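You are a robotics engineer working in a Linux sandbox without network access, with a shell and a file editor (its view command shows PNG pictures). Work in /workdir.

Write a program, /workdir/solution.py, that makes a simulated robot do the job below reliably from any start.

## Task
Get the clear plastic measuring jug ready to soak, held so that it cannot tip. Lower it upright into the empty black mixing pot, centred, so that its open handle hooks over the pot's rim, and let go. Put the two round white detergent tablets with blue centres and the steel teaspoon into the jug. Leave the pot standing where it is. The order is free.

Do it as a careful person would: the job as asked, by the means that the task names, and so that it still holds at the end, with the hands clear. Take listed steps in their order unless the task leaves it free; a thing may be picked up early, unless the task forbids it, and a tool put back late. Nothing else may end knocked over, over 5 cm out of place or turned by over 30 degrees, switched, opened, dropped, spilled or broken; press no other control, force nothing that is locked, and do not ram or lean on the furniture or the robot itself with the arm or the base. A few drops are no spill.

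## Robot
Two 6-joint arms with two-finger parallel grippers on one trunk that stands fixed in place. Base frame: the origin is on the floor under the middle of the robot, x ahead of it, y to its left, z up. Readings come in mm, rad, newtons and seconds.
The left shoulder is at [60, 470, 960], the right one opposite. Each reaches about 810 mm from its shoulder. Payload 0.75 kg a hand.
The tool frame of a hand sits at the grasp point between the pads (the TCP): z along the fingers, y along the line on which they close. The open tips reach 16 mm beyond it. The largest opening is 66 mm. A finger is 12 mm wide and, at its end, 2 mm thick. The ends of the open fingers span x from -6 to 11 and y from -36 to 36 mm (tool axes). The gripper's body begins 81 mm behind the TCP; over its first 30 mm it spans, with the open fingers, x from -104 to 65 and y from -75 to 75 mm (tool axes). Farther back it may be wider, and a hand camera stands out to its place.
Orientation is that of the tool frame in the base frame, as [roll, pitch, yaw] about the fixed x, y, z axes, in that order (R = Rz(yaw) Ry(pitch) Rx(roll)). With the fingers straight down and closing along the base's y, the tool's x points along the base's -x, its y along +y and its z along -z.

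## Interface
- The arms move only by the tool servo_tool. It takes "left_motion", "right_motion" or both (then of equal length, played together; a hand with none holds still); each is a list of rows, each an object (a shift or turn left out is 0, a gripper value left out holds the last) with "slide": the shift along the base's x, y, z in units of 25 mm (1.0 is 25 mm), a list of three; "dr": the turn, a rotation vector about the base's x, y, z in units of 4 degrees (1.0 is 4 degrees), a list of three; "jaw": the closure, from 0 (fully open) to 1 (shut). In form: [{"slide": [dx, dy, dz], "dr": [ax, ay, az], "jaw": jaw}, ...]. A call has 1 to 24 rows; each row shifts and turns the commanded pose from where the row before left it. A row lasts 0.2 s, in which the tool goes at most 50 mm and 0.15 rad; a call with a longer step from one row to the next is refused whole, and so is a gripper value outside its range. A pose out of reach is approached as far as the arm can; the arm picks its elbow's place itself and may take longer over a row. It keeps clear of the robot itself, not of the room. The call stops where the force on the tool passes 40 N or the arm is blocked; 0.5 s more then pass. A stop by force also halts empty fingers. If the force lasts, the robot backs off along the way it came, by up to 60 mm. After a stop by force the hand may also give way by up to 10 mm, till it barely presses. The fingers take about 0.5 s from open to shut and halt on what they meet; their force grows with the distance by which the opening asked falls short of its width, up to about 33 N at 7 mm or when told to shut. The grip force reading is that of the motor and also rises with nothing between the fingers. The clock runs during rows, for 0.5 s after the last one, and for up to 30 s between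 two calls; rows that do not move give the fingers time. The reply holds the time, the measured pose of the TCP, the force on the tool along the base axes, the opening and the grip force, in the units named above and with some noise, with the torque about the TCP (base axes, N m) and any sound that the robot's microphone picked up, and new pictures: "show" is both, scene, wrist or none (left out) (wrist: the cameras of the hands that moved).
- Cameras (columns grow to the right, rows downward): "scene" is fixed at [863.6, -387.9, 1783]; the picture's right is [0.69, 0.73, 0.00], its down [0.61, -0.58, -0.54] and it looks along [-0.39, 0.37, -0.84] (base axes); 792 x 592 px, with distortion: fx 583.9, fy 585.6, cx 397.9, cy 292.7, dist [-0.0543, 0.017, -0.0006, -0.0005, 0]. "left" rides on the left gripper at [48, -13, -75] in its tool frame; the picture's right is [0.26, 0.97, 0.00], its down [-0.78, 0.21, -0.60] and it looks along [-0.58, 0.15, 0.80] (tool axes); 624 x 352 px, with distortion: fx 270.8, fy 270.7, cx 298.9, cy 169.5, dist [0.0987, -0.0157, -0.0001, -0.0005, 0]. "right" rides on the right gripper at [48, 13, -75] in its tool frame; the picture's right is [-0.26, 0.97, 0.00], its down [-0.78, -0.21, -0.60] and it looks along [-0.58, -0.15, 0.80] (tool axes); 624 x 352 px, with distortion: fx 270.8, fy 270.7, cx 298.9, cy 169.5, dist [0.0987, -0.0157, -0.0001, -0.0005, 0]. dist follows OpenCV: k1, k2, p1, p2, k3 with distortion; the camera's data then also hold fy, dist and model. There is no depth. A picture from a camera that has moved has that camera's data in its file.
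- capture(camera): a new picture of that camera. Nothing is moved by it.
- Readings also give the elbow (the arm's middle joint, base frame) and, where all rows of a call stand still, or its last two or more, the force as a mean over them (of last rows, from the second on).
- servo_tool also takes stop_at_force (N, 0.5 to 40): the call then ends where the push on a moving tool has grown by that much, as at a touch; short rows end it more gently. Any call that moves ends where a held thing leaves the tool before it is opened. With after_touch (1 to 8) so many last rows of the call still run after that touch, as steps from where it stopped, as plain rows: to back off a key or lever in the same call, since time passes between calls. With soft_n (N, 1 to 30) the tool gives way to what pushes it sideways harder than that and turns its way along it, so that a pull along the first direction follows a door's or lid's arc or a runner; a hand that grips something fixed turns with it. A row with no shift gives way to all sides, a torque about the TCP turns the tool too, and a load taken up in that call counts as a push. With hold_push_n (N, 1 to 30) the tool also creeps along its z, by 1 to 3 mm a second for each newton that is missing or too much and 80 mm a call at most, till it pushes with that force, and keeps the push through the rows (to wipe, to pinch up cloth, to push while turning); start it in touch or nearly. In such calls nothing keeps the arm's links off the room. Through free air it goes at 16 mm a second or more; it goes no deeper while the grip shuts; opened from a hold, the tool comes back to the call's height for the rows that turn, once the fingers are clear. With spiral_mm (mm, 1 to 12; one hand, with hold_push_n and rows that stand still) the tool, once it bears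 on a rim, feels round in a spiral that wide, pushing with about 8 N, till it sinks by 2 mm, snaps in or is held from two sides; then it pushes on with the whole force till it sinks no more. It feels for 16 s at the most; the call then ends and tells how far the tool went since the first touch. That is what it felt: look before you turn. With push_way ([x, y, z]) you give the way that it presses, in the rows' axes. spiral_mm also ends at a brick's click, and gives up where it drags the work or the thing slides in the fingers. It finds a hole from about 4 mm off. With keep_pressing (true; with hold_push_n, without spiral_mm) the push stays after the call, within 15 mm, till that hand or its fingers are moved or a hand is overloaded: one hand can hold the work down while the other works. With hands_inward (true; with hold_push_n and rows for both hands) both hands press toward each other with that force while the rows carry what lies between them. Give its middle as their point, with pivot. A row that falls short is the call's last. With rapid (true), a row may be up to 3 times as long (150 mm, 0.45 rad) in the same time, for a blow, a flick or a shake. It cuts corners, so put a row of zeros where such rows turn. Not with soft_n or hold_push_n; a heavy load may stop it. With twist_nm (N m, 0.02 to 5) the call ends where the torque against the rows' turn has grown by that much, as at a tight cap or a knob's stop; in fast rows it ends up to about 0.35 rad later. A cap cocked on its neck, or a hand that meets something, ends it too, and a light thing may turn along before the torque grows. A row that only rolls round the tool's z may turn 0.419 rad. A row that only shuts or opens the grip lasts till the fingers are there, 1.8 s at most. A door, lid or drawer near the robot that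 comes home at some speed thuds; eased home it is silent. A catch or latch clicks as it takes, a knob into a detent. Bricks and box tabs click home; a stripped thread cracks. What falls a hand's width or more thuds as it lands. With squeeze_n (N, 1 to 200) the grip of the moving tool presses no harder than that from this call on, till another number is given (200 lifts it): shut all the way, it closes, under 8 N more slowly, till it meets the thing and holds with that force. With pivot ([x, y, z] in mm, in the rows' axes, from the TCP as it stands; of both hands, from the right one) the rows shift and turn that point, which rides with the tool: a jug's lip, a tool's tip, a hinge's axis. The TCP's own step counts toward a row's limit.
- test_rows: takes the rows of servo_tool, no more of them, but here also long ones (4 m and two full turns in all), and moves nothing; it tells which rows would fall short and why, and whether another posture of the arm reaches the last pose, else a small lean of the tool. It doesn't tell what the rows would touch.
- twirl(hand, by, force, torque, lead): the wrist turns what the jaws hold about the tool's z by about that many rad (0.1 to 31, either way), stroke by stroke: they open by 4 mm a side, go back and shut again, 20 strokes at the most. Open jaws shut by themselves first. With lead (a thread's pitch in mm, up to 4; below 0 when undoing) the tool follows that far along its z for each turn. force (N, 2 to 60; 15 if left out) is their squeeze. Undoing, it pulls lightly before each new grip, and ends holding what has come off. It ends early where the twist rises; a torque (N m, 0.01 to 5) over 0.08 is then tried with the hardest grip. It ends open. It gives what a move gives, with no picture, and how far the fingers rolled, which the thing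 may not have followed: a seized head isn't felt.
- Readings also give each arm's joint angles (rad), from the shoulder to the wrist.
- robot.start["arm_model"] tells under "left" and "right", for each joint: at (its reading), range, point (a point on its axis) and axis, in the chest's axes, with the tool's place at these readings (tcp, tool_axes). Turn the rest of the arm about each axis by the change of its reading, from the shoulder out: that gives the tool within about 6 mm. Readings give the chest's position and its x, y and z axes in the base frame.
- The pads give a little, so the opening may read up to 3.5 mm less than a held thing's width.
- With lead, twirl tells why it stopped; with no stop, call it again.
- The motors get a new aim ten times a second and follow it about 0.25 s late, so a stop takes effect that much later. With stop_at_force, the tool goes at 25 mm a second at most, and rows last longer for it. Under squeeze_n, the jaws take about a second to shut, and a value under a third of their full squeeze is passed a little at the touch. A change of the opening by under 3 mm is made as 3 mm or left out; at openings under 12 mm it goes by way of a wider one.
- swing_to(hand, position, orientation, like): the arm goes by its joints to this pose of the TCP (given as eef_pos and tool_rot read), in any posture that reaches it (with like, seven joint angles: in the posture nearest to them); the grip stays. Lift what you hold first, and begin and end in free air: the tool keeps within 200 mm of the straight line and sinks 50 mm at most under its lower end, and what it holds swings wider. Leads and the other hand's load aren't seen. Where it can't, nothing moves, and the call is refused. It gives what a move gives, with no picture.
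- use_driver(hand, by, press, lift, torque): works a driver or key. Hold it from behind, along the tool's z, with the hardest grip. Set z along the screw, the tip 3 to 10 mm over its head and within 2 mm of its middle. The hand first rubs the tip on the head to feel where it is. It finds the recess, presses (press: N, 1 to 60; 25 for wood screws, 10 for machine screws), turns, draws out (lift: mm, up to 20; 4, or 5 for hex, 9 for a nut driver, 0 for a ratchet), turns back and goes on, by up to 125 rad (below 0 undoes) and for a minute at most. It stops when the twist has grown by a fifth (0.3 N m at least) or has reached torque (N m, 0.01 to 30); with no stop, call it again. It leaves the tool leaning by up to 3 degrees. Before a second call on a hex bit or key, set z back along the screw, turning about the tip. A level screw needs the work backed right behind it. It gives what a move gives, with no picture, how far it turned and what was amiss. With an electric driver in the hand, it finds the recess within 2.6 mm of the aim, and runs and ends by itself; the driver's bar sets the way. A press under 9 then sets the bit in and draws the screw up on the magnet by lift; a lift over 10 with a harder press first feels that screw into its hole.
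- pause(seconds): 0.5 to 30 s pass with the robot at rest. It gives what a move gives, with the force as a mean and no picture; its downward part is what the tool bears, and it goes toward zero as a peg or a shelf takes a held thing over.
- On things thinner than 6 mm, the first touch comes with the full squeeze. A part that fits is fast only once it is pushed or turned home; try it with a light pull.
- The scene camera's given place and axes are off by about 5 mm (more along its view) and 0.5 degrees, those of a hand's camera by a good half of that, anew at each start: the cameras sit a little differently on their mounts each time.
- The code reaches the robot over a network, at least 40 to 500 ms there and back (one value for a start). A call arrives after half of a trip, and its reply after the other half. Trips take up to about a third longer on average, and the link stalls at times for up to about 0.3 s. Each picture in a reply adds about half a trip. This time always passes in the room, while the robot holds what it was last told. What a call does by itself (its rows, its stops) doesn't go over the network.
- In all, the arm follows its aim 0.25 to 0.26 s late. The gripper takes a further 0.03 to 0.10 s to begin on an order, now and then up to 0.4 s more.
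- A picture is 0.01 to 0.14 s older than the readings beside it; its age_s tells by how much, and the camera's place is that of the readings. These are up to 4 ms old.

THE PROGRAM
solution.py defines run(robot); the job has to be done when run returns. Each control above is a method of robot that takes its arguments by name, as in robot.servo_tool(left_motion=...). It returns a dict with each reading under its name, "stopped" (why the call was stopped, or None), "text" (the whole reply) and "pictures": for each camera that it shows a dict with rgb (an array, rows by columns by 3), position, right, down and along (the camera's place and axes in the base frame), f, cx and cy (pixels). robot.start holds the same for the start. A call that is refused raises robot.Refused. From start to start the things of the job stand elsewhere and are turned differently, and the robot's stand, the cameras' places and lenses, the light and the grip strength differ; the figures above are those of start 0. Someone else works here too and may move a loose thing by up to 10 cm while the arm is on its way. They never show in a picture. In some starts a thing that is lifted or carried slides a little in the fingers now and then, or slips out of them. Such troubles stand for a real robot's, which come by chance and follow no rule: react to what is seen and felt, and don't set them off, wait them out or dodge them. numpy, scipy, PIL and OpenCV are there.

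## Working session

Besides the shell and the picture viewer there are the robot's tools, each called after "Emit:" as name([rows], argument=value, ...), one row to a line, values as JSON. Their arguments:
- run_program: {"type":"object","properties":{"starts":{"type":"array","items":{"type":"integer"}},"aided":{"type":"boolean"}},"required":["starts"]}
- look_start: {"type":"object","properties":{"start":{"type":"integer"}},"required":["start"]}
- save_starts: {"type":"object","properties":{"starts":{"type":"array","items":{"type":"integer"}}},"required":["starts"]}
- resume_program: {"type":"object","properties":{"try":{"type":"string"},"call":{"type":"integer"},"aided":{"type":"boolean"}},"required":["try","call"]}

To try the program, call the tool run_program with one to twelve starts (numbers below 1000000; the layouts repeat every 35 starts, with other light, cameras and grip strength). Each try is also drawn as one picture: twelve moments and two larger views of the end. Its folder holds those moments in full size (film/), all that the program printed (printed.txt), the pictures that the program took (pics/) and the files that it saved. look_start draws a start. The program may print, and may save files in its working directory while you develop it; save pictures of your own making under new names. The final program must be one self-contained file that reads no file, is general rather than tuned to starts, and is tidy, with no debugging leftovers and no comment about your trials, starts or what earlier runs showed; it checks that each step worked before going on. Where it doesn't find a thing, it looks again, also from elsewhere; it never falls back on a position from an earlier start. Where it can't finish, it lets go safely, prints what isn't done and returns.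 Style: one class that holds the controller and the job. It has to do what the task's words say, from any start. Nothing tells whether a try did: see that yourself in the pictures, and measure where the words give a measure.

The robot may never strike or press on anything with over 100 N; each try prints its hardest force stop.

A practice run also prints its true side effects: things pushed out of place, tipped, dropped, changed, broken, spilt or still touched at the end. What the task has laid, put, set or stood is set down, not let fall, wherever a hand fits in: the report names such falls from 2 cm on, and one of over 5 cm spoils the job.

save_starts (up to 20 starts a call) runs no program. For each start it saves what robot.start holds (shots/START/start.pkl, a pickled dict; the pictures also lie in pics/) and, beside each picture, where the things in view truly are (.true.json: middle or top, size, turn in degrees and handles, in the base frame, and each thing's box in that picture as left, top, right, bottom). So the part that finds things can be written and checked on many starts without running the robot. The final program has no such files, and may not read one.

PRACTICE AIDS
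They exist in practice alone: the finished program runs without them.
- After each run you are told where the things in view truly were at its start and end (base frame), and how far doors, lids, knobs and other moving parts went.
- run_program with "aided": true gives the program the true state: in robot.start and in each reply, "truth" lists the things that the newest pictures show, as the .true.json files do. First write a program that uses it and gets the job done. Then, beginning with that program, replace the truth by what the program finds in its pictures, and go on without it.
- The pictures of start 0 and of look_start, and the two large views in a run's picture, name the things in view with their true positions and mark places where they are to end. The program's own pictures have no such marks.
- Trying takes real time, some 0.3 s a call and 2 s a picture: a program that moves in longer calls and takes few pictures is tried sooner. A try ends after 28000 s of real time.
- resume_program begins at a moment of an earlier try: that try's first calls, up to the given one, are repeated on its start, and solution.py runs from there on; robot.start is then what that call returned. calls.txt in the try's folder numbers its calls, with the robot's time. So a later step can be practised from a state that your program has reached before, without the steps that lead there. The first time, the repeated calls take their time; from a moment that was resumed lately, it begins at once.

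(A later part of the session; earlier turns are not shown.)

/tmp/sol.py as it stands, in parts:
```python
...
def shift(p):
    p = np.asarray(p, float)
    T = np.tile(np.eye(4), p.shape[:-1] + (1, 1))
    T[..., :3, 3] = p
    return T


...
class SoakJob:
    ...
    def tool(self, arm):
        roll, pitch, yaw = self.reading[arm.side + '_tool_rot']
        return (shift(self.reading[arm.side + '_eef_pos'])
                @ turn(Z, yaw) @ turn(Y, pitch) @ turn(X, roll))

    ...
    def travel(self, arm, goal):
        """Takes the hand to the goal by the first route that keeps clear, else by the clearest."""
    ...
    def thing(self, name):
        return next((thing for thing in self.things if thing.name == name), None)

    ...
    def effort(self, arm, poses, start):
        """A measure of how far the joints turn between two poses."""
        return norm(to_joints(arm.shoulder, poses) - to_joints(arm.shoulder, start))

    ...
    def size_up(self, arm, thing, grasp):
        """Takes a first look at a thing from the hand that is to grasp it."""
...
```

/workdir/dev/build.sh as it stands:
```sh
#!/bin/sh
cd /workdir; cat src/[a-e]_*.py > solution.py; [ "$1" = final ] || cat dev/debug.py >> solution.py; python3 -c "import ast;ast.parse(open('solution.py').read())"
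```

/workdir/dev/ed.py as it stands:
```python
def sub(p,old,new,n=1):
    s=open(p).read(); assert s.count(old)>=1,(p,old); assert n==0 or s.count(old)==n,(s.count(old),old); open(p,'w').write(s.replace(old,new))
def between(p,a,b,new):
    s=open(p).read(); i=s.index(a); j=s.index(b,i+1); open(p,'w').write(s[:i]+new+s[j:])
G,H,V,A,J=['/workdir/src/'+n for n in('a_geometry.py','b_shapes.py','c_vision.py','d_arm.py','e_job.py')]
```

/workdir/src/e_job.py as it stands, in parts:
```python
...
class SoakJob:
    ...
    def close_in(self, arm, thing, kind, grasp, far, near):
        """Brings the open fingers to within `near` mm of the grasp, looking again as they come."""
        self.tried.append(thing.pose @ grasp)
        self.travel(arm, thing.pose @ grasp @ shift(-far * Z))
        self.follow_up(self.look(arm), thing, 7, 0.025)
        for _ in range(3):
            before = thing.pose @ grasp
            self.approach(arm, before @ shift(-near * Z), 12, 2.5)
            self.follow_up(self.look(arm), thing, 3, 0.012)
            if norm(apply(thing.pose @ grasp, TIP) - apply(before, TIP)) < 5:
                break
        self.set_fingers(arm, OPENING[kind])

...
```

```bash
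cd /workdir && sed -n 565,1003p src/e_job.py
```

```text
    def arch(self, arm, grip, start, end, level):
        """Tool poses that take the upright jug up to a level, across and down to its end pose."""
        a, b = place(start), place(end)
        corners = [a, [*a[:2], level], [*b[:2], level], b]
        points = np.concatenate([np.linspace(p, q, 10) for p, q in zip(corners, corners[1:])])
        spins = np.clip(np.linspace(-1, 2, 30), 0, 1) * difference(end, start)[5]
        poses = shift(points) @ turn(Z, spins) @ shift(-a) @ start @ inverse(grip)
        return pulled_in(arm.shoulder, poses, poses[0], poses[-1])

    def jug_route(self, plan, grip):
        """The way of the hand in two parts: low over the bench as far as is safe, then higher."""
        arm, jug = plan.arm, self.thing('jug')
        taken = jug.pose @ inverse(grip)
        goal = carried(jug, self.thing('pot'), plan.offset, plan.spin)
        way = np.linspace(0, 1, 25)[:, None] * place(goal - jug.pose) * [1, 1, 0]
        low = pulled_in(arm.shoulder, shift(way + SKIM * Z) @ taken, taken)
        free = self.clearance(arm, low, laden_hand(grip), [jug], bench=0) > 35
        low = low[:max(np.cumprod(free).sum(), 1)]
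        return low, self.arch(arm, grip, low[-1] @ grip, goal, place(goal)[2])

    def can_carry(self, plan):
        grip = inverse(plan.grasp)
        low, high = self.jug_route(plan, grip)
        path = np.r_[low, high]
        room = self.clearance(plan.arm, high, laden_hand(grip), [self.thing('jug')])
        wanted = min(8 if plan.offset[2] > POT_HEIGHT else 25, room[0] - 1)
        return (slack(plan.arm.shoulder, path).min() > 0 and room.min() > wanted
                and np.abs(np.diff(to_joints(plan.arm.shoulder, path), axis=0)).max() < 1)

    def easiest_carry(self, arm, offset):
        """The plan by which an arm takes the jug to this offset from the pot and lowers it."""
        jug, pot = self.thing('jug'), self.thing('pot')
        may_turn = self.seat is None and offset[2] > POT_HEIGHT
        spins = np.arange(-150, 151, 10) * DEG if may_turn else np.zeros(1)
        ends = carried(jug, pot, offset, spins)
        turning = 6 * np.abs(spins)
        for thing in self.small_things():    # the handle must not bar the way to them
            turning += shortfall(norm(place(ends @ shift(95 * X) - thing.pose)[:, :2]), 135)
        grasps, costs = self.grasp_costs(arm, jug, 'jug')
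        poses, over = jug.pose @ grasps, ends[:, None] @ grasps
        # A jug that slips swings toward the pinched side, and on the near side the bench ends.
        costs += 40 * shortfall(unit(place(poses - jug.pose)[:, :2])[:, 0], 0.3)
        costs += 1.5 * (apply(grasps, TIP)[:, 2] - 120)      # a deep, steep pinch holds best
        costs += 120 * shortfall(-grasps[:, 2, 2], 0.8) ** 1.5
        effort = self.effort(arm, over, poses)
        costs = (costs + turning[:, None] + 4 * effort + 1000 * (effort > 4)
                 + strain(arm.shoulder, over, shift(-min(offset[2], POT_HEIGHT) * Z) @ over)
                 + np.minimum(strain(arm.shoulder, shift(20 * Z) @ over), 200))
        for i, j in zip(*np.unravel_index(np.argsort(costs, None)[:150], costs.shape)):
            plan = SimpleNamespace(cost=costs[i, j], arm=arm, grasp=grasps[j], offset=offset,
                                   spin=spins[i])
            if plan.cost < 1000 and (self.seat is not None or self.can_carry(plan)):
                return plan
        return SimpleNamespace(cost=np.inf)

    def plan_carry(self):
        """The easiest plan to take the jug to the pot, or to where the other hand takes it on."""
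        jug, pot = self.thing('jug'), self.thing('pot')
        if self.jug_side is None:
            self.jug_side = place(jug.pose - pot.pose) * [1, 1, 0]
        plans = [self.easiest_carry(arm, OVER_RIM * Z) for arm in self.arms]
        if self.seat is None and min(plan.cost for plan in plans) > RELAY:
            standing = jug.pose
            for arm, share in itertools.product(self.arms, (0.7, 0.8, 0.9, 1)):
                plans.append(self.easiest_carry(arm, share * self.jug_side + SKIM * Z))
                jug.pose = carried(jug, pot, share * self.jug_side, 0)
                plans[-1].cost += RELAY + self.easiest_carry(self.other(arm), OVER_RIM * Z).cost
                jug.pose = standing
        return feasible(min(plans, key=lambda plan: plan.cost))

    def post_watcher(self, watcher, pot, carrier_poses):
        """Sets the free hand where its camera sees the pot from the side, out of the way."""
        target, carrier = place(pot.pose) + 165 * Z, self.other(watcher)
        poses, sights, costs = self.viewpoints(watcher, target, 310, Z)
        points = apply(poses, self.body(watcher)[::3])
        lines = target - sights[:, None] * np.linspace(60, 310, 6)[:, None]
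        for T in carrier_poses:
            costs += shortfall(self.arm_gap(carrier, T, points).min(-1), 70) ** 2 / 20
            costs += shortfall(self.arm_gap(carrier, T, lines).min(-1), 40) / 2
        to_scene = unit(self.scene_eye - target)
        scene_line = target + to_scene * np.linspace(0, 400, 9)[:, None]
        costs += [shortfall(self.arm_gap(watcher, T, scene_line).min(), 90) / 2 for T in poses]
        costs += (100 * np.abs(sights[:, 2] + 0.6)
                  + 30 * (unit(sights[:, :2]) @ unit(to_scene[:2])) ** 2
                  + 8 * self.effort(watcher, poses, watcher.home)
                  + 40 * np.abs(apply(poses, watcher.camera[:3, 0]) - place(poses))[:, 2])
        self.set_fingers(watcher, 66)
        self.travel(watcher, poses[costs.argmin()])

    def jug_from_pot(self, cameras, expected, off):
        """The jug's pose in the pot's frame. A camera's error drops out, as it sees both."""
        views = []
        for camera in cameras:
            view = self.look(camera.arm)
            pot = self.refind(view, self.thing('pot'), camera.pot, camera.off,
                              0.003 + 0.003 * camera.off * bool(camera.arm))
            if pot is not None:
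                camera.pot, camera.off, to_pot = pot, 4, inverse(pot)
                view.eye, view.axes = apply(to_pot, view.eye), to_pot[:3, :3] @ view.axes
                views.append(view)
        if not views:
            raise RuntimeError('the pot is not where it was')
        near, wide = (track(views, jug_outside(place(expected)[2]), expected,
                            [s, s, s, 0.005 * s, 0.005 * s, 0.06]) for s in (off, 16))
        pose, quality = near if near[1] > wide[1] - 0.02 - 0.06 * (off < 10) else wide
        if quality < FAINT['jug'] - 0.03:
            raise RuntimeError('the jug is not seen over the pot')
        return pose

    def sight_jug(self, arm, cameras, off):
        """Sees the held jug against the pot, and notes both as this arm has to reckon them."""
        self.check_grip(arm)
        pot, held = self.thing('pot'), self.tool(arm) @ arm.grip
        seen = self.jug_from_pot(cameras, inverse(pot.pose) @ held, off)
        self.realign(pot, shift(place(held - seen)))
        arm.grip = inverse(self.tool(arm)) @ pot.pose @ seen
        return seen

    def easiest_turn(self, arm, in_pot):
        """The tool pose for this pose of the jug, turned about the pot if that is hard to reach."""
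        spins = np.arange(-24, 25, 4) * DEG
        poses = self.thing('pot').pose @ turn(Z, spins) @ in_pot @ inverse(arm.grip)
        return poses[np.argmin(strain(arm.shoulder, poses) + 150 * np.abs(spins)
                               + 8 * norm(place(pulled_in(arm.shoulder, poses) - poses)))]

    def lower_jug(self, arm, cameras, stages):
        """Centres the jug at each of these heights, then lowers it until the pot bears it."""
        for step in range(14):
            seen = self.sight_jug(arm, cameras, 4 if step else 15)
            centred = turn(Z, heading(seen[:3, 0])) @ shift(OFF_CENTRE * X)
            if norm(place(centred - seen)[:2]) < 4.5 and lean(seen) < 2.5 * DEG:
                stages = stages[1:]
            height = stages[0] if stages else SEAT[1] + 4
            goal = self.easiest_turn(arm, shift(height * Z) @ centred)
            self.glide(arm, goal, 7, 2)
            if not stages:
                return self.feel_down(arm, goal, -3, SEAT[0] - SEAT[1] - 2, 2.5)
        raise RuntimeError('the jug could not be centred')

    def seat_jug(self):
        """Takes the jug by its rim and stands it in the pot, or sets it straight there."""
        jug, pot = self.thing('jug'), self.thing('pot')
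        plan = self.plan_carry()
        self.size_up(plan.arm, jug, plan.grasp)
        plan = feasible(self.easiest_carry(plan.arm, plan.offset))
        arm, grasp = plan.arm, plan.grasp
        self.close_in(arm, jug, 'jug', grasp, 75, 30 + (JUG_HEIGHT - 13 - apply(grasp, TIP)[2]))
        self.approach(arm, jug.pose @ grasp, 6, 2)
        self.grip(arm, jug, inverse(jug.pose) @ self.tool(arm))
        stages = [72, SEAT[1] + 11]
        if self.seat is None:
            low, high = self.jug_route(plan, arm.grip)
            arm.taken_at = shift(-SKIM * Z) @ low[-1]
            self.go_through(arm, np.r_[low, high], 16)
            if plan.offset[2] < POT_HEIGHT:  # it is set down for the other hand to take it on
                arm.taken_at = shift(-SKIM * Z) @ high[-1]
                return self.make_safe()
            stages = [POT_HEIGHT + 20, POT_HEIGHT + 9, 108] + stages
        else:
            self.rise(arm, 20)
        self.lowerings, self.left_at = self.lowerings + 1, None
        jug.pose = self.tool(arm) @ arm.grip
        over = carried(jug, pot, OVER_RIM * Z, 0) @ inverse(arm.grip)
        self.post_watcher(self.other(arm), pot, [over, shift(-POT_HEIGHT * Z) @ over])
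        cameras = [SimpleNamespace(arm=viewer, pot=self.pot_afar, off=15)
                   for viewer in (None, self.other(arm))]
        self.lower_jug(arm, cameras, stages)
        seen = self.sight_jug(arm, cameras, 4)
        if lean(seen) > 2 * DEG:             # the fingers weigh on the rim and rock the jug
            self.glide(arm, shift(55 * lean(seen) * Z) @ self.tool(arm), 5, 1.5)
        jug.pose = pot.pose @ seen
        self.let_go(arm)
        self.rise(arm, 50)
        self.left_at = self.jug_from_pot(cameras, seen, 4)

    def plan_righting(self, arms):
        """The easiest plan to stand the lying jug up by its rim, or to turn it by its handle."""
        jug, home = self.thing('jug'), place(self.thing('pot').pose) + self.jug_side
        nearest = min((arm.shoulder for arm in self.arms), key=lambda at: norm(at - home))
        plans = [SimpleNamespace(cost=np.inf)]
        for arm, kind in itertools.product(arms, ('jug', 'handle')):
            grasps, costs = self.grasp_costs(arm, jug, kind)
            grasps, costs = grasps[np.argsort(costs)[:200]], np.sort(costs)[:200]
            for share, spin in grid([0.3, 0.65, 1], range(-150, 151, 15)) if len(costs) else ():
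                spot = share * home + (1 - share) * apply(jug.pose, 70 * Z)
                path = swept(jug, spot, spin * DEG, upright=kind == 'jug')
                poses = path[:, None] @ grasps
                jumps = np.abs(np.diff(to_joints(arm.shoulder, poses), axis=0)).max((0, 2))
                cost, grasp = cheapest(zip(
                    costs + strain(arm.shoulder, *poses[1:]) + 1000 * (jumps > 0.8), grasps))
                room = self.clearance(arm, path[3:] @ grasp, laden_hand(inverse(grasp)), [jug], 0)
                cost += 10 * shortfall(room.min(), 12) + abs(spin) / 10 - 40 * share
                if kind == 'handle':         # its mouth is to face an arm
                    cost += 400 - 200 * unit(nearest - spot) @ path[-1, :3, 2]
                plans.append(SimpleNamespace(cost=cost, arm=arm, kind=kind, grasp=grasp, path=path))
        return feasible(min(plans, key=lambda plan: plan.cost))

    def right_jug(self):
        """Stands the lying jug up, or turns it so that this can be done next."""
        jug, plan = self.thing('jug'), self.plan_righting(self.arms)
        self.size_up(plan.arm, jug, plan.grasp)
        plan = self.plan_righting([plan.arm])
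        arm, grasp = plan.arm, plan.grasp
        self.close_in(arm, jug, plan.kind, grasp, 75, 45)
        if plan.kind == 'handle':
            self.glide(arm, jug.pose @ grasp @ shift(-16 * Z), 6, 2)
            self.feel_down(arm, jug.pose @ grasp, 6, 0, 6)
        else:
            self.approach(arm, jug.pose @ grasp, 6, 2)
        self.grip(arm, jug, inverse(jug.pose) @ self.tool(arm))
        poses = shift(place(jug.pose - plan.path[0])) @ plan.path @ inverse(arm.grip)
        self.go_through(arm, shift(14 * Z) @ poses, 10)
        arm.taken_at = poses[-1]
        self.make_safe()

    def seated(self):
        """Whether the jug is home in the pot. It is set straight once or twice if it leans."""
        return (self.seat is not None and place(self.seat)[2] < SEAT[1] + 7
                and lean(self.seat) < (4.5 + 1.5 * self.lowerings) * DEG)

    # ------------------------------------------------------------ the tablets and the spoon

    def plan_release(self, arm, name, grip, start):
        """Cost, entry pose and release pose that take a held thing as deep as the hand fits."""
        held, mouth = apply(grip, BODIES[name]), apply(self.thing('jug').pose, JUG_HEIGHT * Z)
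        azimuth, tilt, roll = grid(range(-45, 46, 15), range(0, 86, 6),
                                   range(-160, 181, 20)).T * DEG
        R = attitude(heading(mouth - arm.shoulder) + azimuth, tilt, roll)
        R = shift(-apply(R, held.mean(0))) @ R
        R = R[(norm(apply(R, held)[..., :2]).max(-1) < 50)
              & (slack(arm.shoulder, shift(mouth - 15 * Z) @ R) > 0)]
        if not len(R):
            return cheapest([])
        poses = (shift(grid(*[range(-16, 17, 8)] * 2, [0]))[:, None] @ R).reshape(-1, 4, 4)
        hand = hand_points(48 if name == 'tablet' else 20)
        points = apply(poses, np.r_[held, hand]).astype(np.float32)
        height = (mouth_floor(points) - points[..., 2]).max(-1)
        lowest = points[:, :len(held), 2].min(-1) + height
        over_mouth = norm(points[:, :len(held), :2]).max(-1) < 42
        release = shift(mouth + (height[:, None] - JUG_HEIGHT) * Z) @ poses
        entry = shift(shortfall(lowest, JUG_HEIGHT + 28)[:, None] * Z) @ release
        costs = (lowest + strain(arm.shoulder, release, entry)
                 + 1000 * ~(over_mouth | (lowest < JUG_HEIGHT - 45))
                 + 6 * self.effort(arm, release, start))
        return cheapest(zip(costs, entry, release))

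    def plan_loading(self, arms, thing):
        """Cost, arm and grasp with which a thing goes into the jug most easily."""
        options = []
        for arm in arms:
            grasps, costs = self.grasp_costs(arm, thing, thing.name)
            if thing.name == 'spoon':
                costs += 120 * grasps[:, 2, 1] ** 2 - 50 * np.abs(grasps[:, 0, 2])
                kinds = 2 * (grasps[:, 0, 2] > 0) + (grasps[:, 0, 0] > 0)
            else:
                costs += 40 * (1 + grasps[:, 2, 2]) + 60 * (apply(grasps, TIP)[:, 2] > 7)
                kinds = to_joints(arm.shoulder, thing.pose @ grasps)[:, 5] // 2
            for kind in set(kinds):
                best = np.where(kinds == kind, costs, np.inf).argmin()
                release = self.plan_release(arm, thing.name, inverse(grasps[best]),
                                            thing.pose @ grasps[best])
                options.append((costs[best] + release[0], arm, grasps[best]))
        return cheapest(options)

    def plan_drag(self, arms, thing, drag):
        """Cost, arm and press with which a thing is dragged most easily."""
        options = []
        for arm in arms:
            presses, costs = self.grasp_costs(arm, thing, 'press', drag)
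            options += [(cost, arm, press) for cost, press in zip(costs, presses)]
        return cheapest(options)

    def draw_in(self, thing):
        """Drags the spoon, if it can, toward where the small things first lay."""
        way = (self.midst - place(thing.pose)) * [1, 1, 0]
        drag = unit(way) * min(norm(way), 55)
        cost, arm, press = self.plan_drag(self.arms, thing, drag)
        if cost > 1000 or norm(drag) < 25:
            return False
        self.park(self.other(arm))
        self.size_up(arm, thing, press)
        cost, _, press = self.plan_drag([arm], thing, drag)
        if cost > 1000:
            raise RuntimeError(f'the {arm.side} hand cannot reach the {thing.name}')
        self.close_in(arm, thing, 'press', press, 60, 34)
        self.glide(arm, shift(12 * Z) @ thing.pose @ press, 6, 2)
        self.feel_down(arm, thing.pose @ press, 8, -10, 6)
        poses = shift(np.linspace(0, drag, 6) - 8 * Z) @ self.tool(arm)
        self.follow(arm, self.paced(arm, to_joints(arm.shoulder, poses), 5), learn=0)
        self.rise(arm, 40)
        return True

    def pick_up(self, arm, thing, grasp):
        self.size_up(arm, thing, grasp)
        cost, _, grasp = self.plan_loading([arm], thing)
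        if cost > 1000:
            raise RuntimeError(f'the {arm.side} hand cannot take the {thing.name} to the jug')
        self.left_to_do[thing.name] = max(self.left_to_do[thing.name], 1)
        cant = abs(grasp[2, 1])
        self.close_in(arm, thing, thing.name, grasp, 60, 26 + 32 * cant ** 2)
        goal = thing.pose @ grasp
        if thing.name == 'spoon':
            self.glide(arm, goal @ shift(-(10 + 20 * cant ** 2) * Z), 5, 2)
            self.feel_down(arm, goal, 5 + 8 * cant, -10, 6)
            if cant > 0.1:                   # closing lifts the lower finger off the bench
                self.set_fingers(arm, 13)
                self.feel_down(arm, goal, 5, -10, 6)
        else:
            self.approach(arm, goal, 6, 2.5)
        self.grip(arm, thing, grasp)
        lifted = shift(8 * Z) @ self.tool(arm)
        self.go_through(arm, [lifted, lifted @ shift(-45 * Z)], 14)
        self.check_grip(arm)

    def refind_stack(self, view, off, askew):
        """The pose in a view of the pot that holds the jug, from their rims, and its quality."""
        rims = np.r_[ring(78.4, POT_HEIGHT, 60), ring(71.2, POT_HEIGHT, 30),
                     loop(apply(self.seat, jug_rim()[:, :3]))]
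        return track([view], rims, self.thing('pot').pose, [off, off, off, askew, askew, 0])

    def look_into_jug(self, arm):
        """Notes where this arm has to take things, and checks that the jug still sits as it did."""
        jug, pot = self.thing('jug'), self.thing('pot')
        view = self.go_and_look(arm, apply(jug.pose, JUG_HEIGHT * Z), 200, self.tool(arm),
                                [jug, pot], steep=300)
        arm.pot, quality = self.refind_stack(view, 12, 0.03)
        if quality < CLEAR['pot']:
            raise RuntimeError('the pot with the jug is not where it was')
        self.realign(pot, arm.pot)

    def look_at_load(self, arm):
        """Sees how the thing lies in the fingers. Gives the view, with the thing masked out."""
        view, thing = self.look(arm), arm.held
        if thing.name == 'spoon' and self.opening(arm) < 3.2:       # it has rolled onto its faces
            arm.grip = arm.grip @ about_neck(np.arctan(arm.grip[1, 1] / (1e-9 - arm.grip[1, 2])))
        T, quality = track([view], thing.outline, self.tool(arm) @ arm.grip, [3] * 3 + [0.1] * 3)
        if quality > FAINT[thing.name]:
            arm.grip = inverse(self.tool(arm)) @ T
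        hide(view, apply(self.tool(arm) @ arm.grip, BODIES[thing.name]))
        return find_edges(view)

    def put_in_jug(self, arm):
        thing, jug, pot = arm.held, self.thing('jug'), self.thing('pot')
        self.look_at_load(arm)
        self.realign(pot, arm.pot)
        mouth = apply(jug.pose, JUG_HEIGHT * Z)
        cost, entry, release = self.plan_release(arm, thing.name, arm.grip, self.tool(arm))
        if cost > 1000:
            raise RuntimeError(f'the {thing.name} lies badly in the fingers')
        self.travel(arm, entry)
        self.check_grip(arm)
        T, quality = self.refind_stack(self.look_at_load(arm), 5, 0.015)
        if quality < CLEAR['pot']:
            afar = self.refind(self.look(), pot, self.pot_afar, 4, 0.003)
            if afar is None or norm(place(afar - self.pot_afar)) > 7:
                raise RuntimeError('the pot is not where it was')
        if quality > 0.3:
            self.realign(pot, T)
        error = shift(apply(jug.pose, JUG_HEIGHT * Z) - mouth)
        self.glide(arm, error @ entry, 8, 3)
        self.glide(arm, error @ release, 8, 3)
        self.check_grip(arm)
        self.let_go(arm)
        self.things = [other for other in self.things if other is not thing]
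        self.left_to_do[thing.name] -= 1
        if not self.left_to_do[thing.name]:
            self.fallen.discard(thing.name)
        self.rise(arm, shortfall(apply(release, TIP)[2], mouth[2] + 30))

    def load(self, thing, limit):
        """Puts a thing into the jug, unless the cost of that is over the limit."""
        cost, arm, grasp = self.plan_loading(self.arms, thing)
        if cost > limit:
            return False
        self.park(self.other(arm))
        if arm.pot is None:
            self.look_into_jug(arm)
        self.pick_up(arm, thing, grasp)
        self.put_in_jug(arm)
        self.look_into_jug(arm)
        return True

    def load_jug(self):
        """Deals with what lies on the bench, the easy things first. False if it cannot."""
        def order(thing):
            return self.failures(thing, self.arms), thing.name == 'spoon', place(thing.pose)[0]

        loose = sorted((thing for thing in self.small_things() if order(thing)[0] < 6), key=order)
        return (any([self.load(thing, AWKWARD) for thing in loose])
                or any(self.draw_in(thing) for thing in loose if thing.name == 'spoon')
                or any(self.load(thing, 1000) for thing in loose))

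    # ------------------------------------------------------------ the whole job

    def next_steps(self):
        """Looks over the bench and does what can be done. Tells whether to go on or to end."""
        for _ in range(2):
            self.survey({})
            if self.thing('pot') and self.thing('jug'):
                break
        else:
            return 'end'
        if lies(self.thing('jug')):
            self.right_jug()
            return 'go on'
        if not self.seated():
            self.seat_jug()
            return 'go on'
        if self.load_jug():
            return 'go on'
        if any(self.count(name) < left for name, left in self.left_to_do.items()):
            self.survey(self.left_to_do)
            if self.seated() and self.load_jug():
                return 'go on'
        return 'end'

    def run(self):
        for _ in range(ROUNDS):
            outcome = self.attempt(self.next_steps)
            if outcome is None:
                self.make_safe()
            elif outcome == 'end':
                break
        for arm in self.arms:
            self.attempt(self.park, arm)
        undone = [] if self.seated() else ['the jug is not seen standing upright in the pot']
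        for name, left in self.left_to_do.items():
            if self.count(name):
                undone.append(f'{self.count(name)} {name}(s) still on the bench')
            if left > self.count(name):
                undone.append(f'{left - self.count(name)} {name}(s) not found, '
                              'and not seen to go into the jug')
        print('Not done: ' + '; '.join(undone) if undone else
              'Done: the jug stands in the pot, with both tablets and the teaspoon in it.')


def run(robot):
    SoakJob(robot).run()
```

```bash
cd /workdir && cat dev/debug.py | head -70; cat dev/sum.py; ls runs | tail -5; ls runs/044
```

```text
# ======== DEV ONLY
import time as _time, os as _os, pickle as _pickle, traceback as _tb
np.set_printoptions(precision=1, suppress=True, linewidth=200)
_S = SimpleNamespace(n=0, job=None, depth=0, calls=0, pics=0, last=None)
_LOG = open('log.txt', 'w')
def _p(T):
    r = Rotation.from_matrix(T[:3, :3]).as_euler('xyz', degrees=True)
    return f'[{T[0,3]:.1f} {T[1,3]:.1f} {T[2,3]:.1f} | {r[0]:.1f} {r[1]:.1f} {r[2]:.1f}]'
def _log(*a):
    t = _S.job.reading['t'] if _S.job and 't' in _S.job.reading else 0
    print(f'{t:6.1f} c{_S.calls:<3d}' + '  ' * _S.depth, *a, flush=True, file=_LOG)
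_make_view = make_view
def make_view(picture):
    v = _make_view(picture); v.rgb = np.asarray(picture['rgb']); v.no = _S.calls; v.drawn = None
    return v
def _draw(v, outline, T, col):
    k = 2
    if v.drawn is None:
        im = (255 * (v.rgb[..., ::-1] / 255.) ** 0.7).astype(np.uint8); im[v.free == 0] //= 2
        v.drawn = cv2.resize(im, None, fx=k, fy=k, interpolation=cv2.INTER_CUBIC)
    P, _, _, w = trace(v, outline, T)
    for a, b in project(v, P[w > 0]):
        if abs(a) < 4000 and abs(b) < 4000:
            cv2.circle(v.drawn, (int((a + .5) * k * 16 - 8), int((b + .5) * k * 16 - 8)), 22, col, -1, cv2.LINE_AA, 4)
    cv2.imwrite(f'd{v.no:03d}.jpg', v.drawn)
_track = track
def track(views, outline, prior, spread, *a, **k):
    T, q = _track(views, outline, prior, spread, *a, **k)
    name = next((n for n, o in OUTLINES.items() if o is outline), f'o{len(outline)}')
    d = difference(T, prior)
    _log(f'track {name} d{views[0].no:03d} q={q:.2f} {_p(T)} moved {d[:3]} {d[3:]/DEG}')
    for v in views:
        _draw(v, outline, prior, (0, 0, 255)); _draw(v, outline, T, (0, 255, 0))
    _S.n += 1
    _pickle.dump(([{k: getattr(v, k) for k in ('eye', 'axes', 'free', 'rgb', 'focal', 'centre', 'radial')} for v in views], name, outline, prior, spread, T, q), open(f't{views[0].no:03d}_{_S.n}_{name}.pkl', 'wb')) if _KEEP else None
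    return T, q
_KEEP = True
class _Spy:
    def __init__(s, robot): s.r = robot; s.start = robot.start; s.Refused = robot.Refused
    def __getattr__(s, n):
        f = getattr(s.r, n)
        def g(*a, **k):
            _S.calls += 1
            r = f(*a, **k)
            if r.get('stopped'): _log('STOPPED', r['stopped'])
            odd = [l for l in r.get('text', '').split('\n') if l.strip() and not l.startswith(('t:', 'left_', 'right_', 'chest', 'truth', 'left joints allow', 'right joints allow', 'stops so far', 'stopped in'))]
            if odd and n != 'capture': _log('TEXT', str(odd)[:300])
            if 'truth' in r: _S.last = r['truth']
            return r
        return g
def _truth():
    if _S.last is None: return
    ts = _S.last['things'] if isinstance(_S.last, dict) else _S.last
    _log('   TRUTH', '; '.join(f"{t['name'].split()[-1]} {np.array(t['centre'])} yaw {t.get('yaw')} {({k: v for k, v in t.items() if 'tilt' in k or 'tip' in k})}" for t in ts if 'centre' in t and any(n in t['name'] for n in OUTLINES)))
    _S.last = None
def _wrap(name, after=None):
    f = getattr(SoakJob, name)
    def g(self, *a, **k):
        _S.job = self
        _log('>', name, *[getattr(x, 'side', None) or getattr(x, 'name', None) or (_p(x) if getattr(x, 'shape', 0) == (4, 4) else x if isinstance(x, (int, float, str, dict)) else '') for x in a])
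        _S.depth += 1; t0 = _time.process_time()
        try:
            r = f(self, *a, **k)
            if after: after(self, r, *a)
            return r
        finally:
            _S.depth -= 1
    setattr(SoakJob, name, g)
"""per-run digest: pot/jug truth changes, sights at the seat, troubles"""
import sys,re,glob,numpy as np
def nums(s): return [float(x) for x in re.findall(r'-?\d+\.?\d*',s)]
for run in sorted(glob.glob(f'/workdir/runs/{sys.argv[1]}*')):
    out=[]; last=None; ctx=''; felt=0; p0=None; J=None
    for l in open(run+'/log.txt'):
        c=l.split()[1]
        m=re.search(r'TRUTH.*?jug \[(.*?)\] yaw (\S+) \{.tilt.: (\d+)\}',l)
        if m: J=(nums(m.group(1)),m.group(3))
        m=re.search(r'TRUTH.*?pot \[(.*?)\]',l)
        if m:
            p=np.array(nums(m.group(1)))
            if p0 is None: p0=last=p
            if np.linalg.norm(p-last)>2.5: out.append(f'{c} POT{(p-p0)[:2].astype(int).tolist()}'); last=p
        m=re.search(r'> (pick_up \w+ \w+|seat_jug|put_in_jug)',l)
        if m: ctx=m.group(1).split()[-1]
        if '> feel_down' in l and ctx=='seat_jug': felt=2
        m=re.search(r'=> jug in pot (\[.*\])',l)
        if m and felt:
            v=nums(m.group(1)); out.append(f'{c} {"held" if felt==2 else "free"} h{v[2]:.0f} t{np.hypot(v[3],v[4]):.1f}'+(f'/{J[0][2]-932.5:.0f},{J[1]}' if J else '')); felt-=1
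        m=re.search(r'width (\S+) grip (\S+)',l)
        if m and float(m.group(2))>5 and ctx=='seat_jug': out.append(f'w{m.group(1)}')
        m=re.search(r'PRINT (Trouble|Not done): (.*)',l)
        if m: out.append(f'{c} [{ctx}] '+re.sub(r'stopped in row \d+ |; the comm.*','',m.group(2)))
    print(run.split('_start')[-1],'; '.join(out), f'END t{J[1]}' if J else '')
044_start310
044_start311
045_start301
046_start301
047_start301ls: cannot access 'runs/044': No such file or directory
```

```bash
cd /workdir && sed -n 70,120p dev/debug.py; grep -n "not where it was" runs/04[04]_*/log.txt runs/03[2]_*/log.txt runs/029_*/log.txt | grep jug | cut -c1-140 | head -20
```

```text
    setattr(SoakJob, name, g)
def _arrived(self, r, arm, goal, *a):
    d = difference(self.tool(arm), goal)
    _log(f'at {d[:3]} {d[3:]/DEG} lag {np.r_[arm.trail[:3],arm.trail[3:]/DEG]} F {np.array(self.reading[arm.side+"_force"])} w {self.opening(arm)}')
_AFTER = dict(glide=_arrived, travel=_arrived, feel_down=_arrived,
    set_fingers=lambda s, r, arm, *a: _log('width', s.opening(arm), 'grip', s.reading[arm.side + '_grasp_force']),
    survey=lambda s, r, *a: [_log(t.name, _p(t.pose)) for t in s.things] + [_log('seat', s.seat is not None and _p(s.seat))],
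    look=lambda s, r, *a: _truth(),
    jug_from_pot=lambda s, r, *a: _log('=> jug in pot', _p(r)))
for _n in ('glide travel feel_down set_fingers survey look go_and_look size_up close_in grip let_go rise put_back make_safe plan_carry '
           'draw_in right_jug post_watcher jug_from_pot lower_jug seat_jug plan_loading pick_up put_in_jug look_into_jug look_at_load').split():
    if hasattr(SoakJob, _n): _wrap(_n, _AFTER.get(_n))
_print = print
def print(*a, **k):
    _print(*a, **k)
    if 'file' not in k: _log('PRINT', *a)
def run(robot):
    SoakJob(_Spy(robot)).run()
    _log('end; cpu', _time.process_time())
runs/044_start302/log.txt:31:  33.3 c10  PRINT Trouble: the jug is not where it was
runs/044_start302/log.txt:60:  66.1 c20  PRINT Trouble: the jug is not where it was
runs/044_start305/log.txt:29:  14.5 c7   PRINT Trouble: the jug is not where it was
runs/032_start143/log.txt:27:  14.3 c7   PRINT Trouble: the jug is not where it was
runs/032_start197/log.txt:31:  33.8 c10  PRINT Trouble: the jug is not where it was
```

```bash
cd /workdir && sed -n 1,75p runs/044_start302/log.txt | cut -c1-200
```

```text
   0.0 c0   track o52 d000 q=0.82 [258.6 126.6 1190.9 | 179.4 -0.3 179.9] moved [-2.8 -0.1 -0.4] [ 0.  -0.  -0.1]
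   0.0 c0   track o52 d000 q=0.79 [257.2 -138.1 1185.5 | -179.5 -0.3 180.0] moved [ 1.  -1.3 -6.6] [ 0.  -0.  -0.1]
   0.0 c0   > survey {}
   0.0 c0     > travel left [299.9 470.0 1159.9 | 180.0 0.0 180.0]
   4.2 c1       at [-3.1  1.9  9.5] [-1.  -0.9 -0.1] lag [ 2.2 -1.3 -6.6  0.7  0.6  0.1] F [10.  -0.8 10.7] w 66.0
   4.2 c1     > travel right [299.9 -470.0 1159.9 | 180.0 0.0 180.0]
   7.5 c2       at [-1.7 -1.6  8.5] [ 0.9 -0.7  0.3] lag [ 1.2  1.1 -5.9 -0.6  0.5 -0.2] F [11.6 -0.1 12. ] w 66.0
   7.5 c2     > look
   7.5 c3     pot [464.9 -54.5 857.0 | 0.0 0.0 0.0]
   7.5 c3     jug [537.6 164.0 859.3 | 0.0 0.0 -157.2]
   7.5 c3     tablet [601.0 -102.5 860.2 | 0.0 0.0 -0.0]
   7.5 c3     tablet [650.6 -150.8 859.9 | 0.0 0.0 -0.0]
   7.5 c3     spoon [732.2 -259.5 859.5 | 0.0 0.0 -32.0]
   7.5 c3     seat False
   7.5 c3   > seat_jug
   7.5 c3     > plan_carry
   7.5 c3     > size_up left jug [-26.5 -50.1 139.1 | 173.0 -56.8 161.8]
   7.5 c3       > go_and_look left  300 [542.5 220.5 998.4 | 173.0 -56.8 4.6] 
   7.5 c3         > set_fingers left 66
  13.6 c4           width 66.0 grip 0.0
  13.6 c4         > travel left [417.7 188.3 1098.7 | 180.0 -56.0 -4.9]
  21.3 c6           at [ 1.1  1.5 -2.9] [1.4 1.8 1.4] lag [ 1.4 -2.4 -4.6 -0.3 -0.6 -0.9] F [-0.4 -0.1  4.5] w 66.0
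  21.3 c6         > look left
  21.3 c7       track jug d007 q=0.70 [523.5 175.4 846.2 | -2.0 -2.3 -154.6] moved [-14.   11.3 -13.1] [0.9 2.9 2.5]
  21.3 c7     > close_in left jug jug [36.3 -43.5 139.1 | -173.0 -56.8 30.2] 75 28.870493145175317
  21.3 c7       > travel left [509.2 253.0 1028.1 | -178.5 -57.7 -119.9]
  33.3 c9         at [-0.9  1.7 -2.7] [ 0.3 -0.8 -0.2] lag [ 2.  -3.6 -2.7 -0.5 -0.  -0.8] F [ 3.8 -0.4  6.4] w 66.0
  33.3 c9       > look left
  33.3 c10      track jug d010 q=0.34 [536.6 167.2 852.2 | -2.1 -1.0 -155.6] moved [13.1 -8.2  6. ] [ 0.7 -1.2 -1. ]
  33.3 c10      track jug d010 q=0.48 [529.5 143.6 848.9 | -1.3 -1.7 -153.2] moved [  6.  -31.8   2.7] [-0.4 -0.8  1.4]
  33.3 c10  PRINT Trouble: the jug is not where it was
  33.3 c10  > make_safe
  33.3 c10    > rise left 70
  36.4 c11    > travel left [299.9 470.0 1159.9 | 180.0 0.0 180.0]
  40.2 c12      at [-1.8 -0.1  9.3] [-1.4 -1.2 -0.6] lag [ 2.3 -4.  -6.6  0.5  0.6 -0.3] F [10.5 -0.2  9.5] w 66.0
  40.2 c12  > survey {}
  40.2 c12    > look
  40.2 c13    pot [464.7 -54.6 856.8 | 0.0 0.0 0.0]
  40.2 c13    jug [537.5 164.1 859.3 | 0.0 0.0 -157.2]
  40.2 c13    tablet [601.0 -102.5 860.2 | 0.0 0.0 -0.0]
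  40.2 c13    tablet [650.6 -150.8 859.9 | 0.0 0.0 -0.0]
  40.2 c13    spoon [732.2 -259.5 859.5 | 0.0 0.0 -32.0]
  40.2 c13    seat False
  40.2 c13  > seat_jug
  40.2 c13    > plan_carry
  40.2 c13    > size_up left jug [-26.5 -50.1 139.1 | 173.0 -56.8 161.8]
  40.2 c13      > go_and_look left  300 [542.4 220.6 998.4 | 173.0 -56.8 4.6] 
  40.2 c13        > set_fingers left 66
  46.5 c14          width 66.0 grip 0.0
  46.5 c14        > travel left [417.7 188.3 1098.7 | 180.0 -56.0 -4.9]
  53.8 c16          at [ 1.3 -0.8 -2.2] [1.2 1.5 1. ] lag [ 1.4 -3.4 -5.1 -0.3 -0.4 -1. ] F [0.2 0.1 5.7] w 66.0
  53.8 c16        > look left
  53.8 c17      track jug d017 q=0.69 [523.1 176.1 846.5 | -2.2 -2.3 -154.7] moved [-14.3  11.9 -12.8] [1.1 3.  2.4]
  53.8 c17    > close_in left jug jug [44.6 -35.0 139.1 | -173.0 -56.8 42.2] 75 28.87049314517529
  53.8 c17      > travel left [493.0 246.6 1029.4 | -178.9 -56.9 -107.7]
  66.1 c19        at [-0.4  1.4 -1.9] [ 0.3 -0.6 -0.6] lag [ 1.7 -4.4 -3.8 -0.5 -0.  -0.6] F [2.8 0.  5.7] w 66.0
  66.1 c19      > look left
  66.1 c20      track jug d020 q=0.27 [533.4 173.2 847.9 | -2.8 -2.1 -153.1] moved [10.3 -2.8  1.4] [0.6 0.1 1.6]
  66.1 c20      track jug d020 q=0.57 [532.9 144.6 856.3 | 0.5 -0.7 -157.1] moved [  9.7 -31.5   9.8] [-1.8 -2.6 -2.3]
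  66.1 c20  PRINT Trouble: the jug is not where it was
  66.1 c20  > make_safe
  66.1 c20    > rise left 70
  69.3 c21    > travel left [299.9 470.0 1159.9 | 180.0 0.0 180.0]
  73.2 c22      at [-3.  -0.5  8.1] [-1.5 -0.6 -0.5] lag [ 3.  -4.6 -7.2  0.5  0.2 -0.3] F [11.8 -1.4  9.1] w 66.0
  73.2 c22  > survey {}
  73.2 c22    > look
  73.2 c23    pot [465.0 -54.5 857.1 | 0.0 0.0 0.0]
  73.2 c23    jug [537.4 164.1 859.3 | 0.0 0.0 -157.2]
  73.2 c23    tablet [601.1 -102.5 860.2 | 0.0 0.0 -0.0]
  73.2 c23    tablet [650.6 -150.8 859.9 | 0.0 0.0 -0.0]
  73.2 c23    spoon [732.2 -259.4 859.5 | 0.0 0.0 -32.0]
  73.2 c23    seat False
  73.2 c23  > seat_jug
  73.2 c23    > plan_carry
  73.2 c23    > size_up left jug [-26.5 -50.1 139.1 | 173.0 -56.8 161.8]
```

```bash
cd /workdir && cp -r src /tmp/src_047 && python3 - <<'E'
import sys; sys.path.insert(0,'dev')
from ed import *
sub(J,'''        self.tried.append(thing.pose @ grasp)
        self.travel(arm, thing.pose @ grasp @ shift(-far * Z))
''','''        if self.effort(arm, thing.pose @ grasp, self.tool(arm)) > 2.5:
            self.size_up(arm, thing, grasp)  # the arm's errors change with its posture
        self.tried.append(thing.pose @ grasp)
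        self.travel(arm, thing.pose @ grasp @ shift(-far * Z))
''')
E
sh dev/build.sh; awk 'length>100' src/*.py
```

```text
(no output)
```

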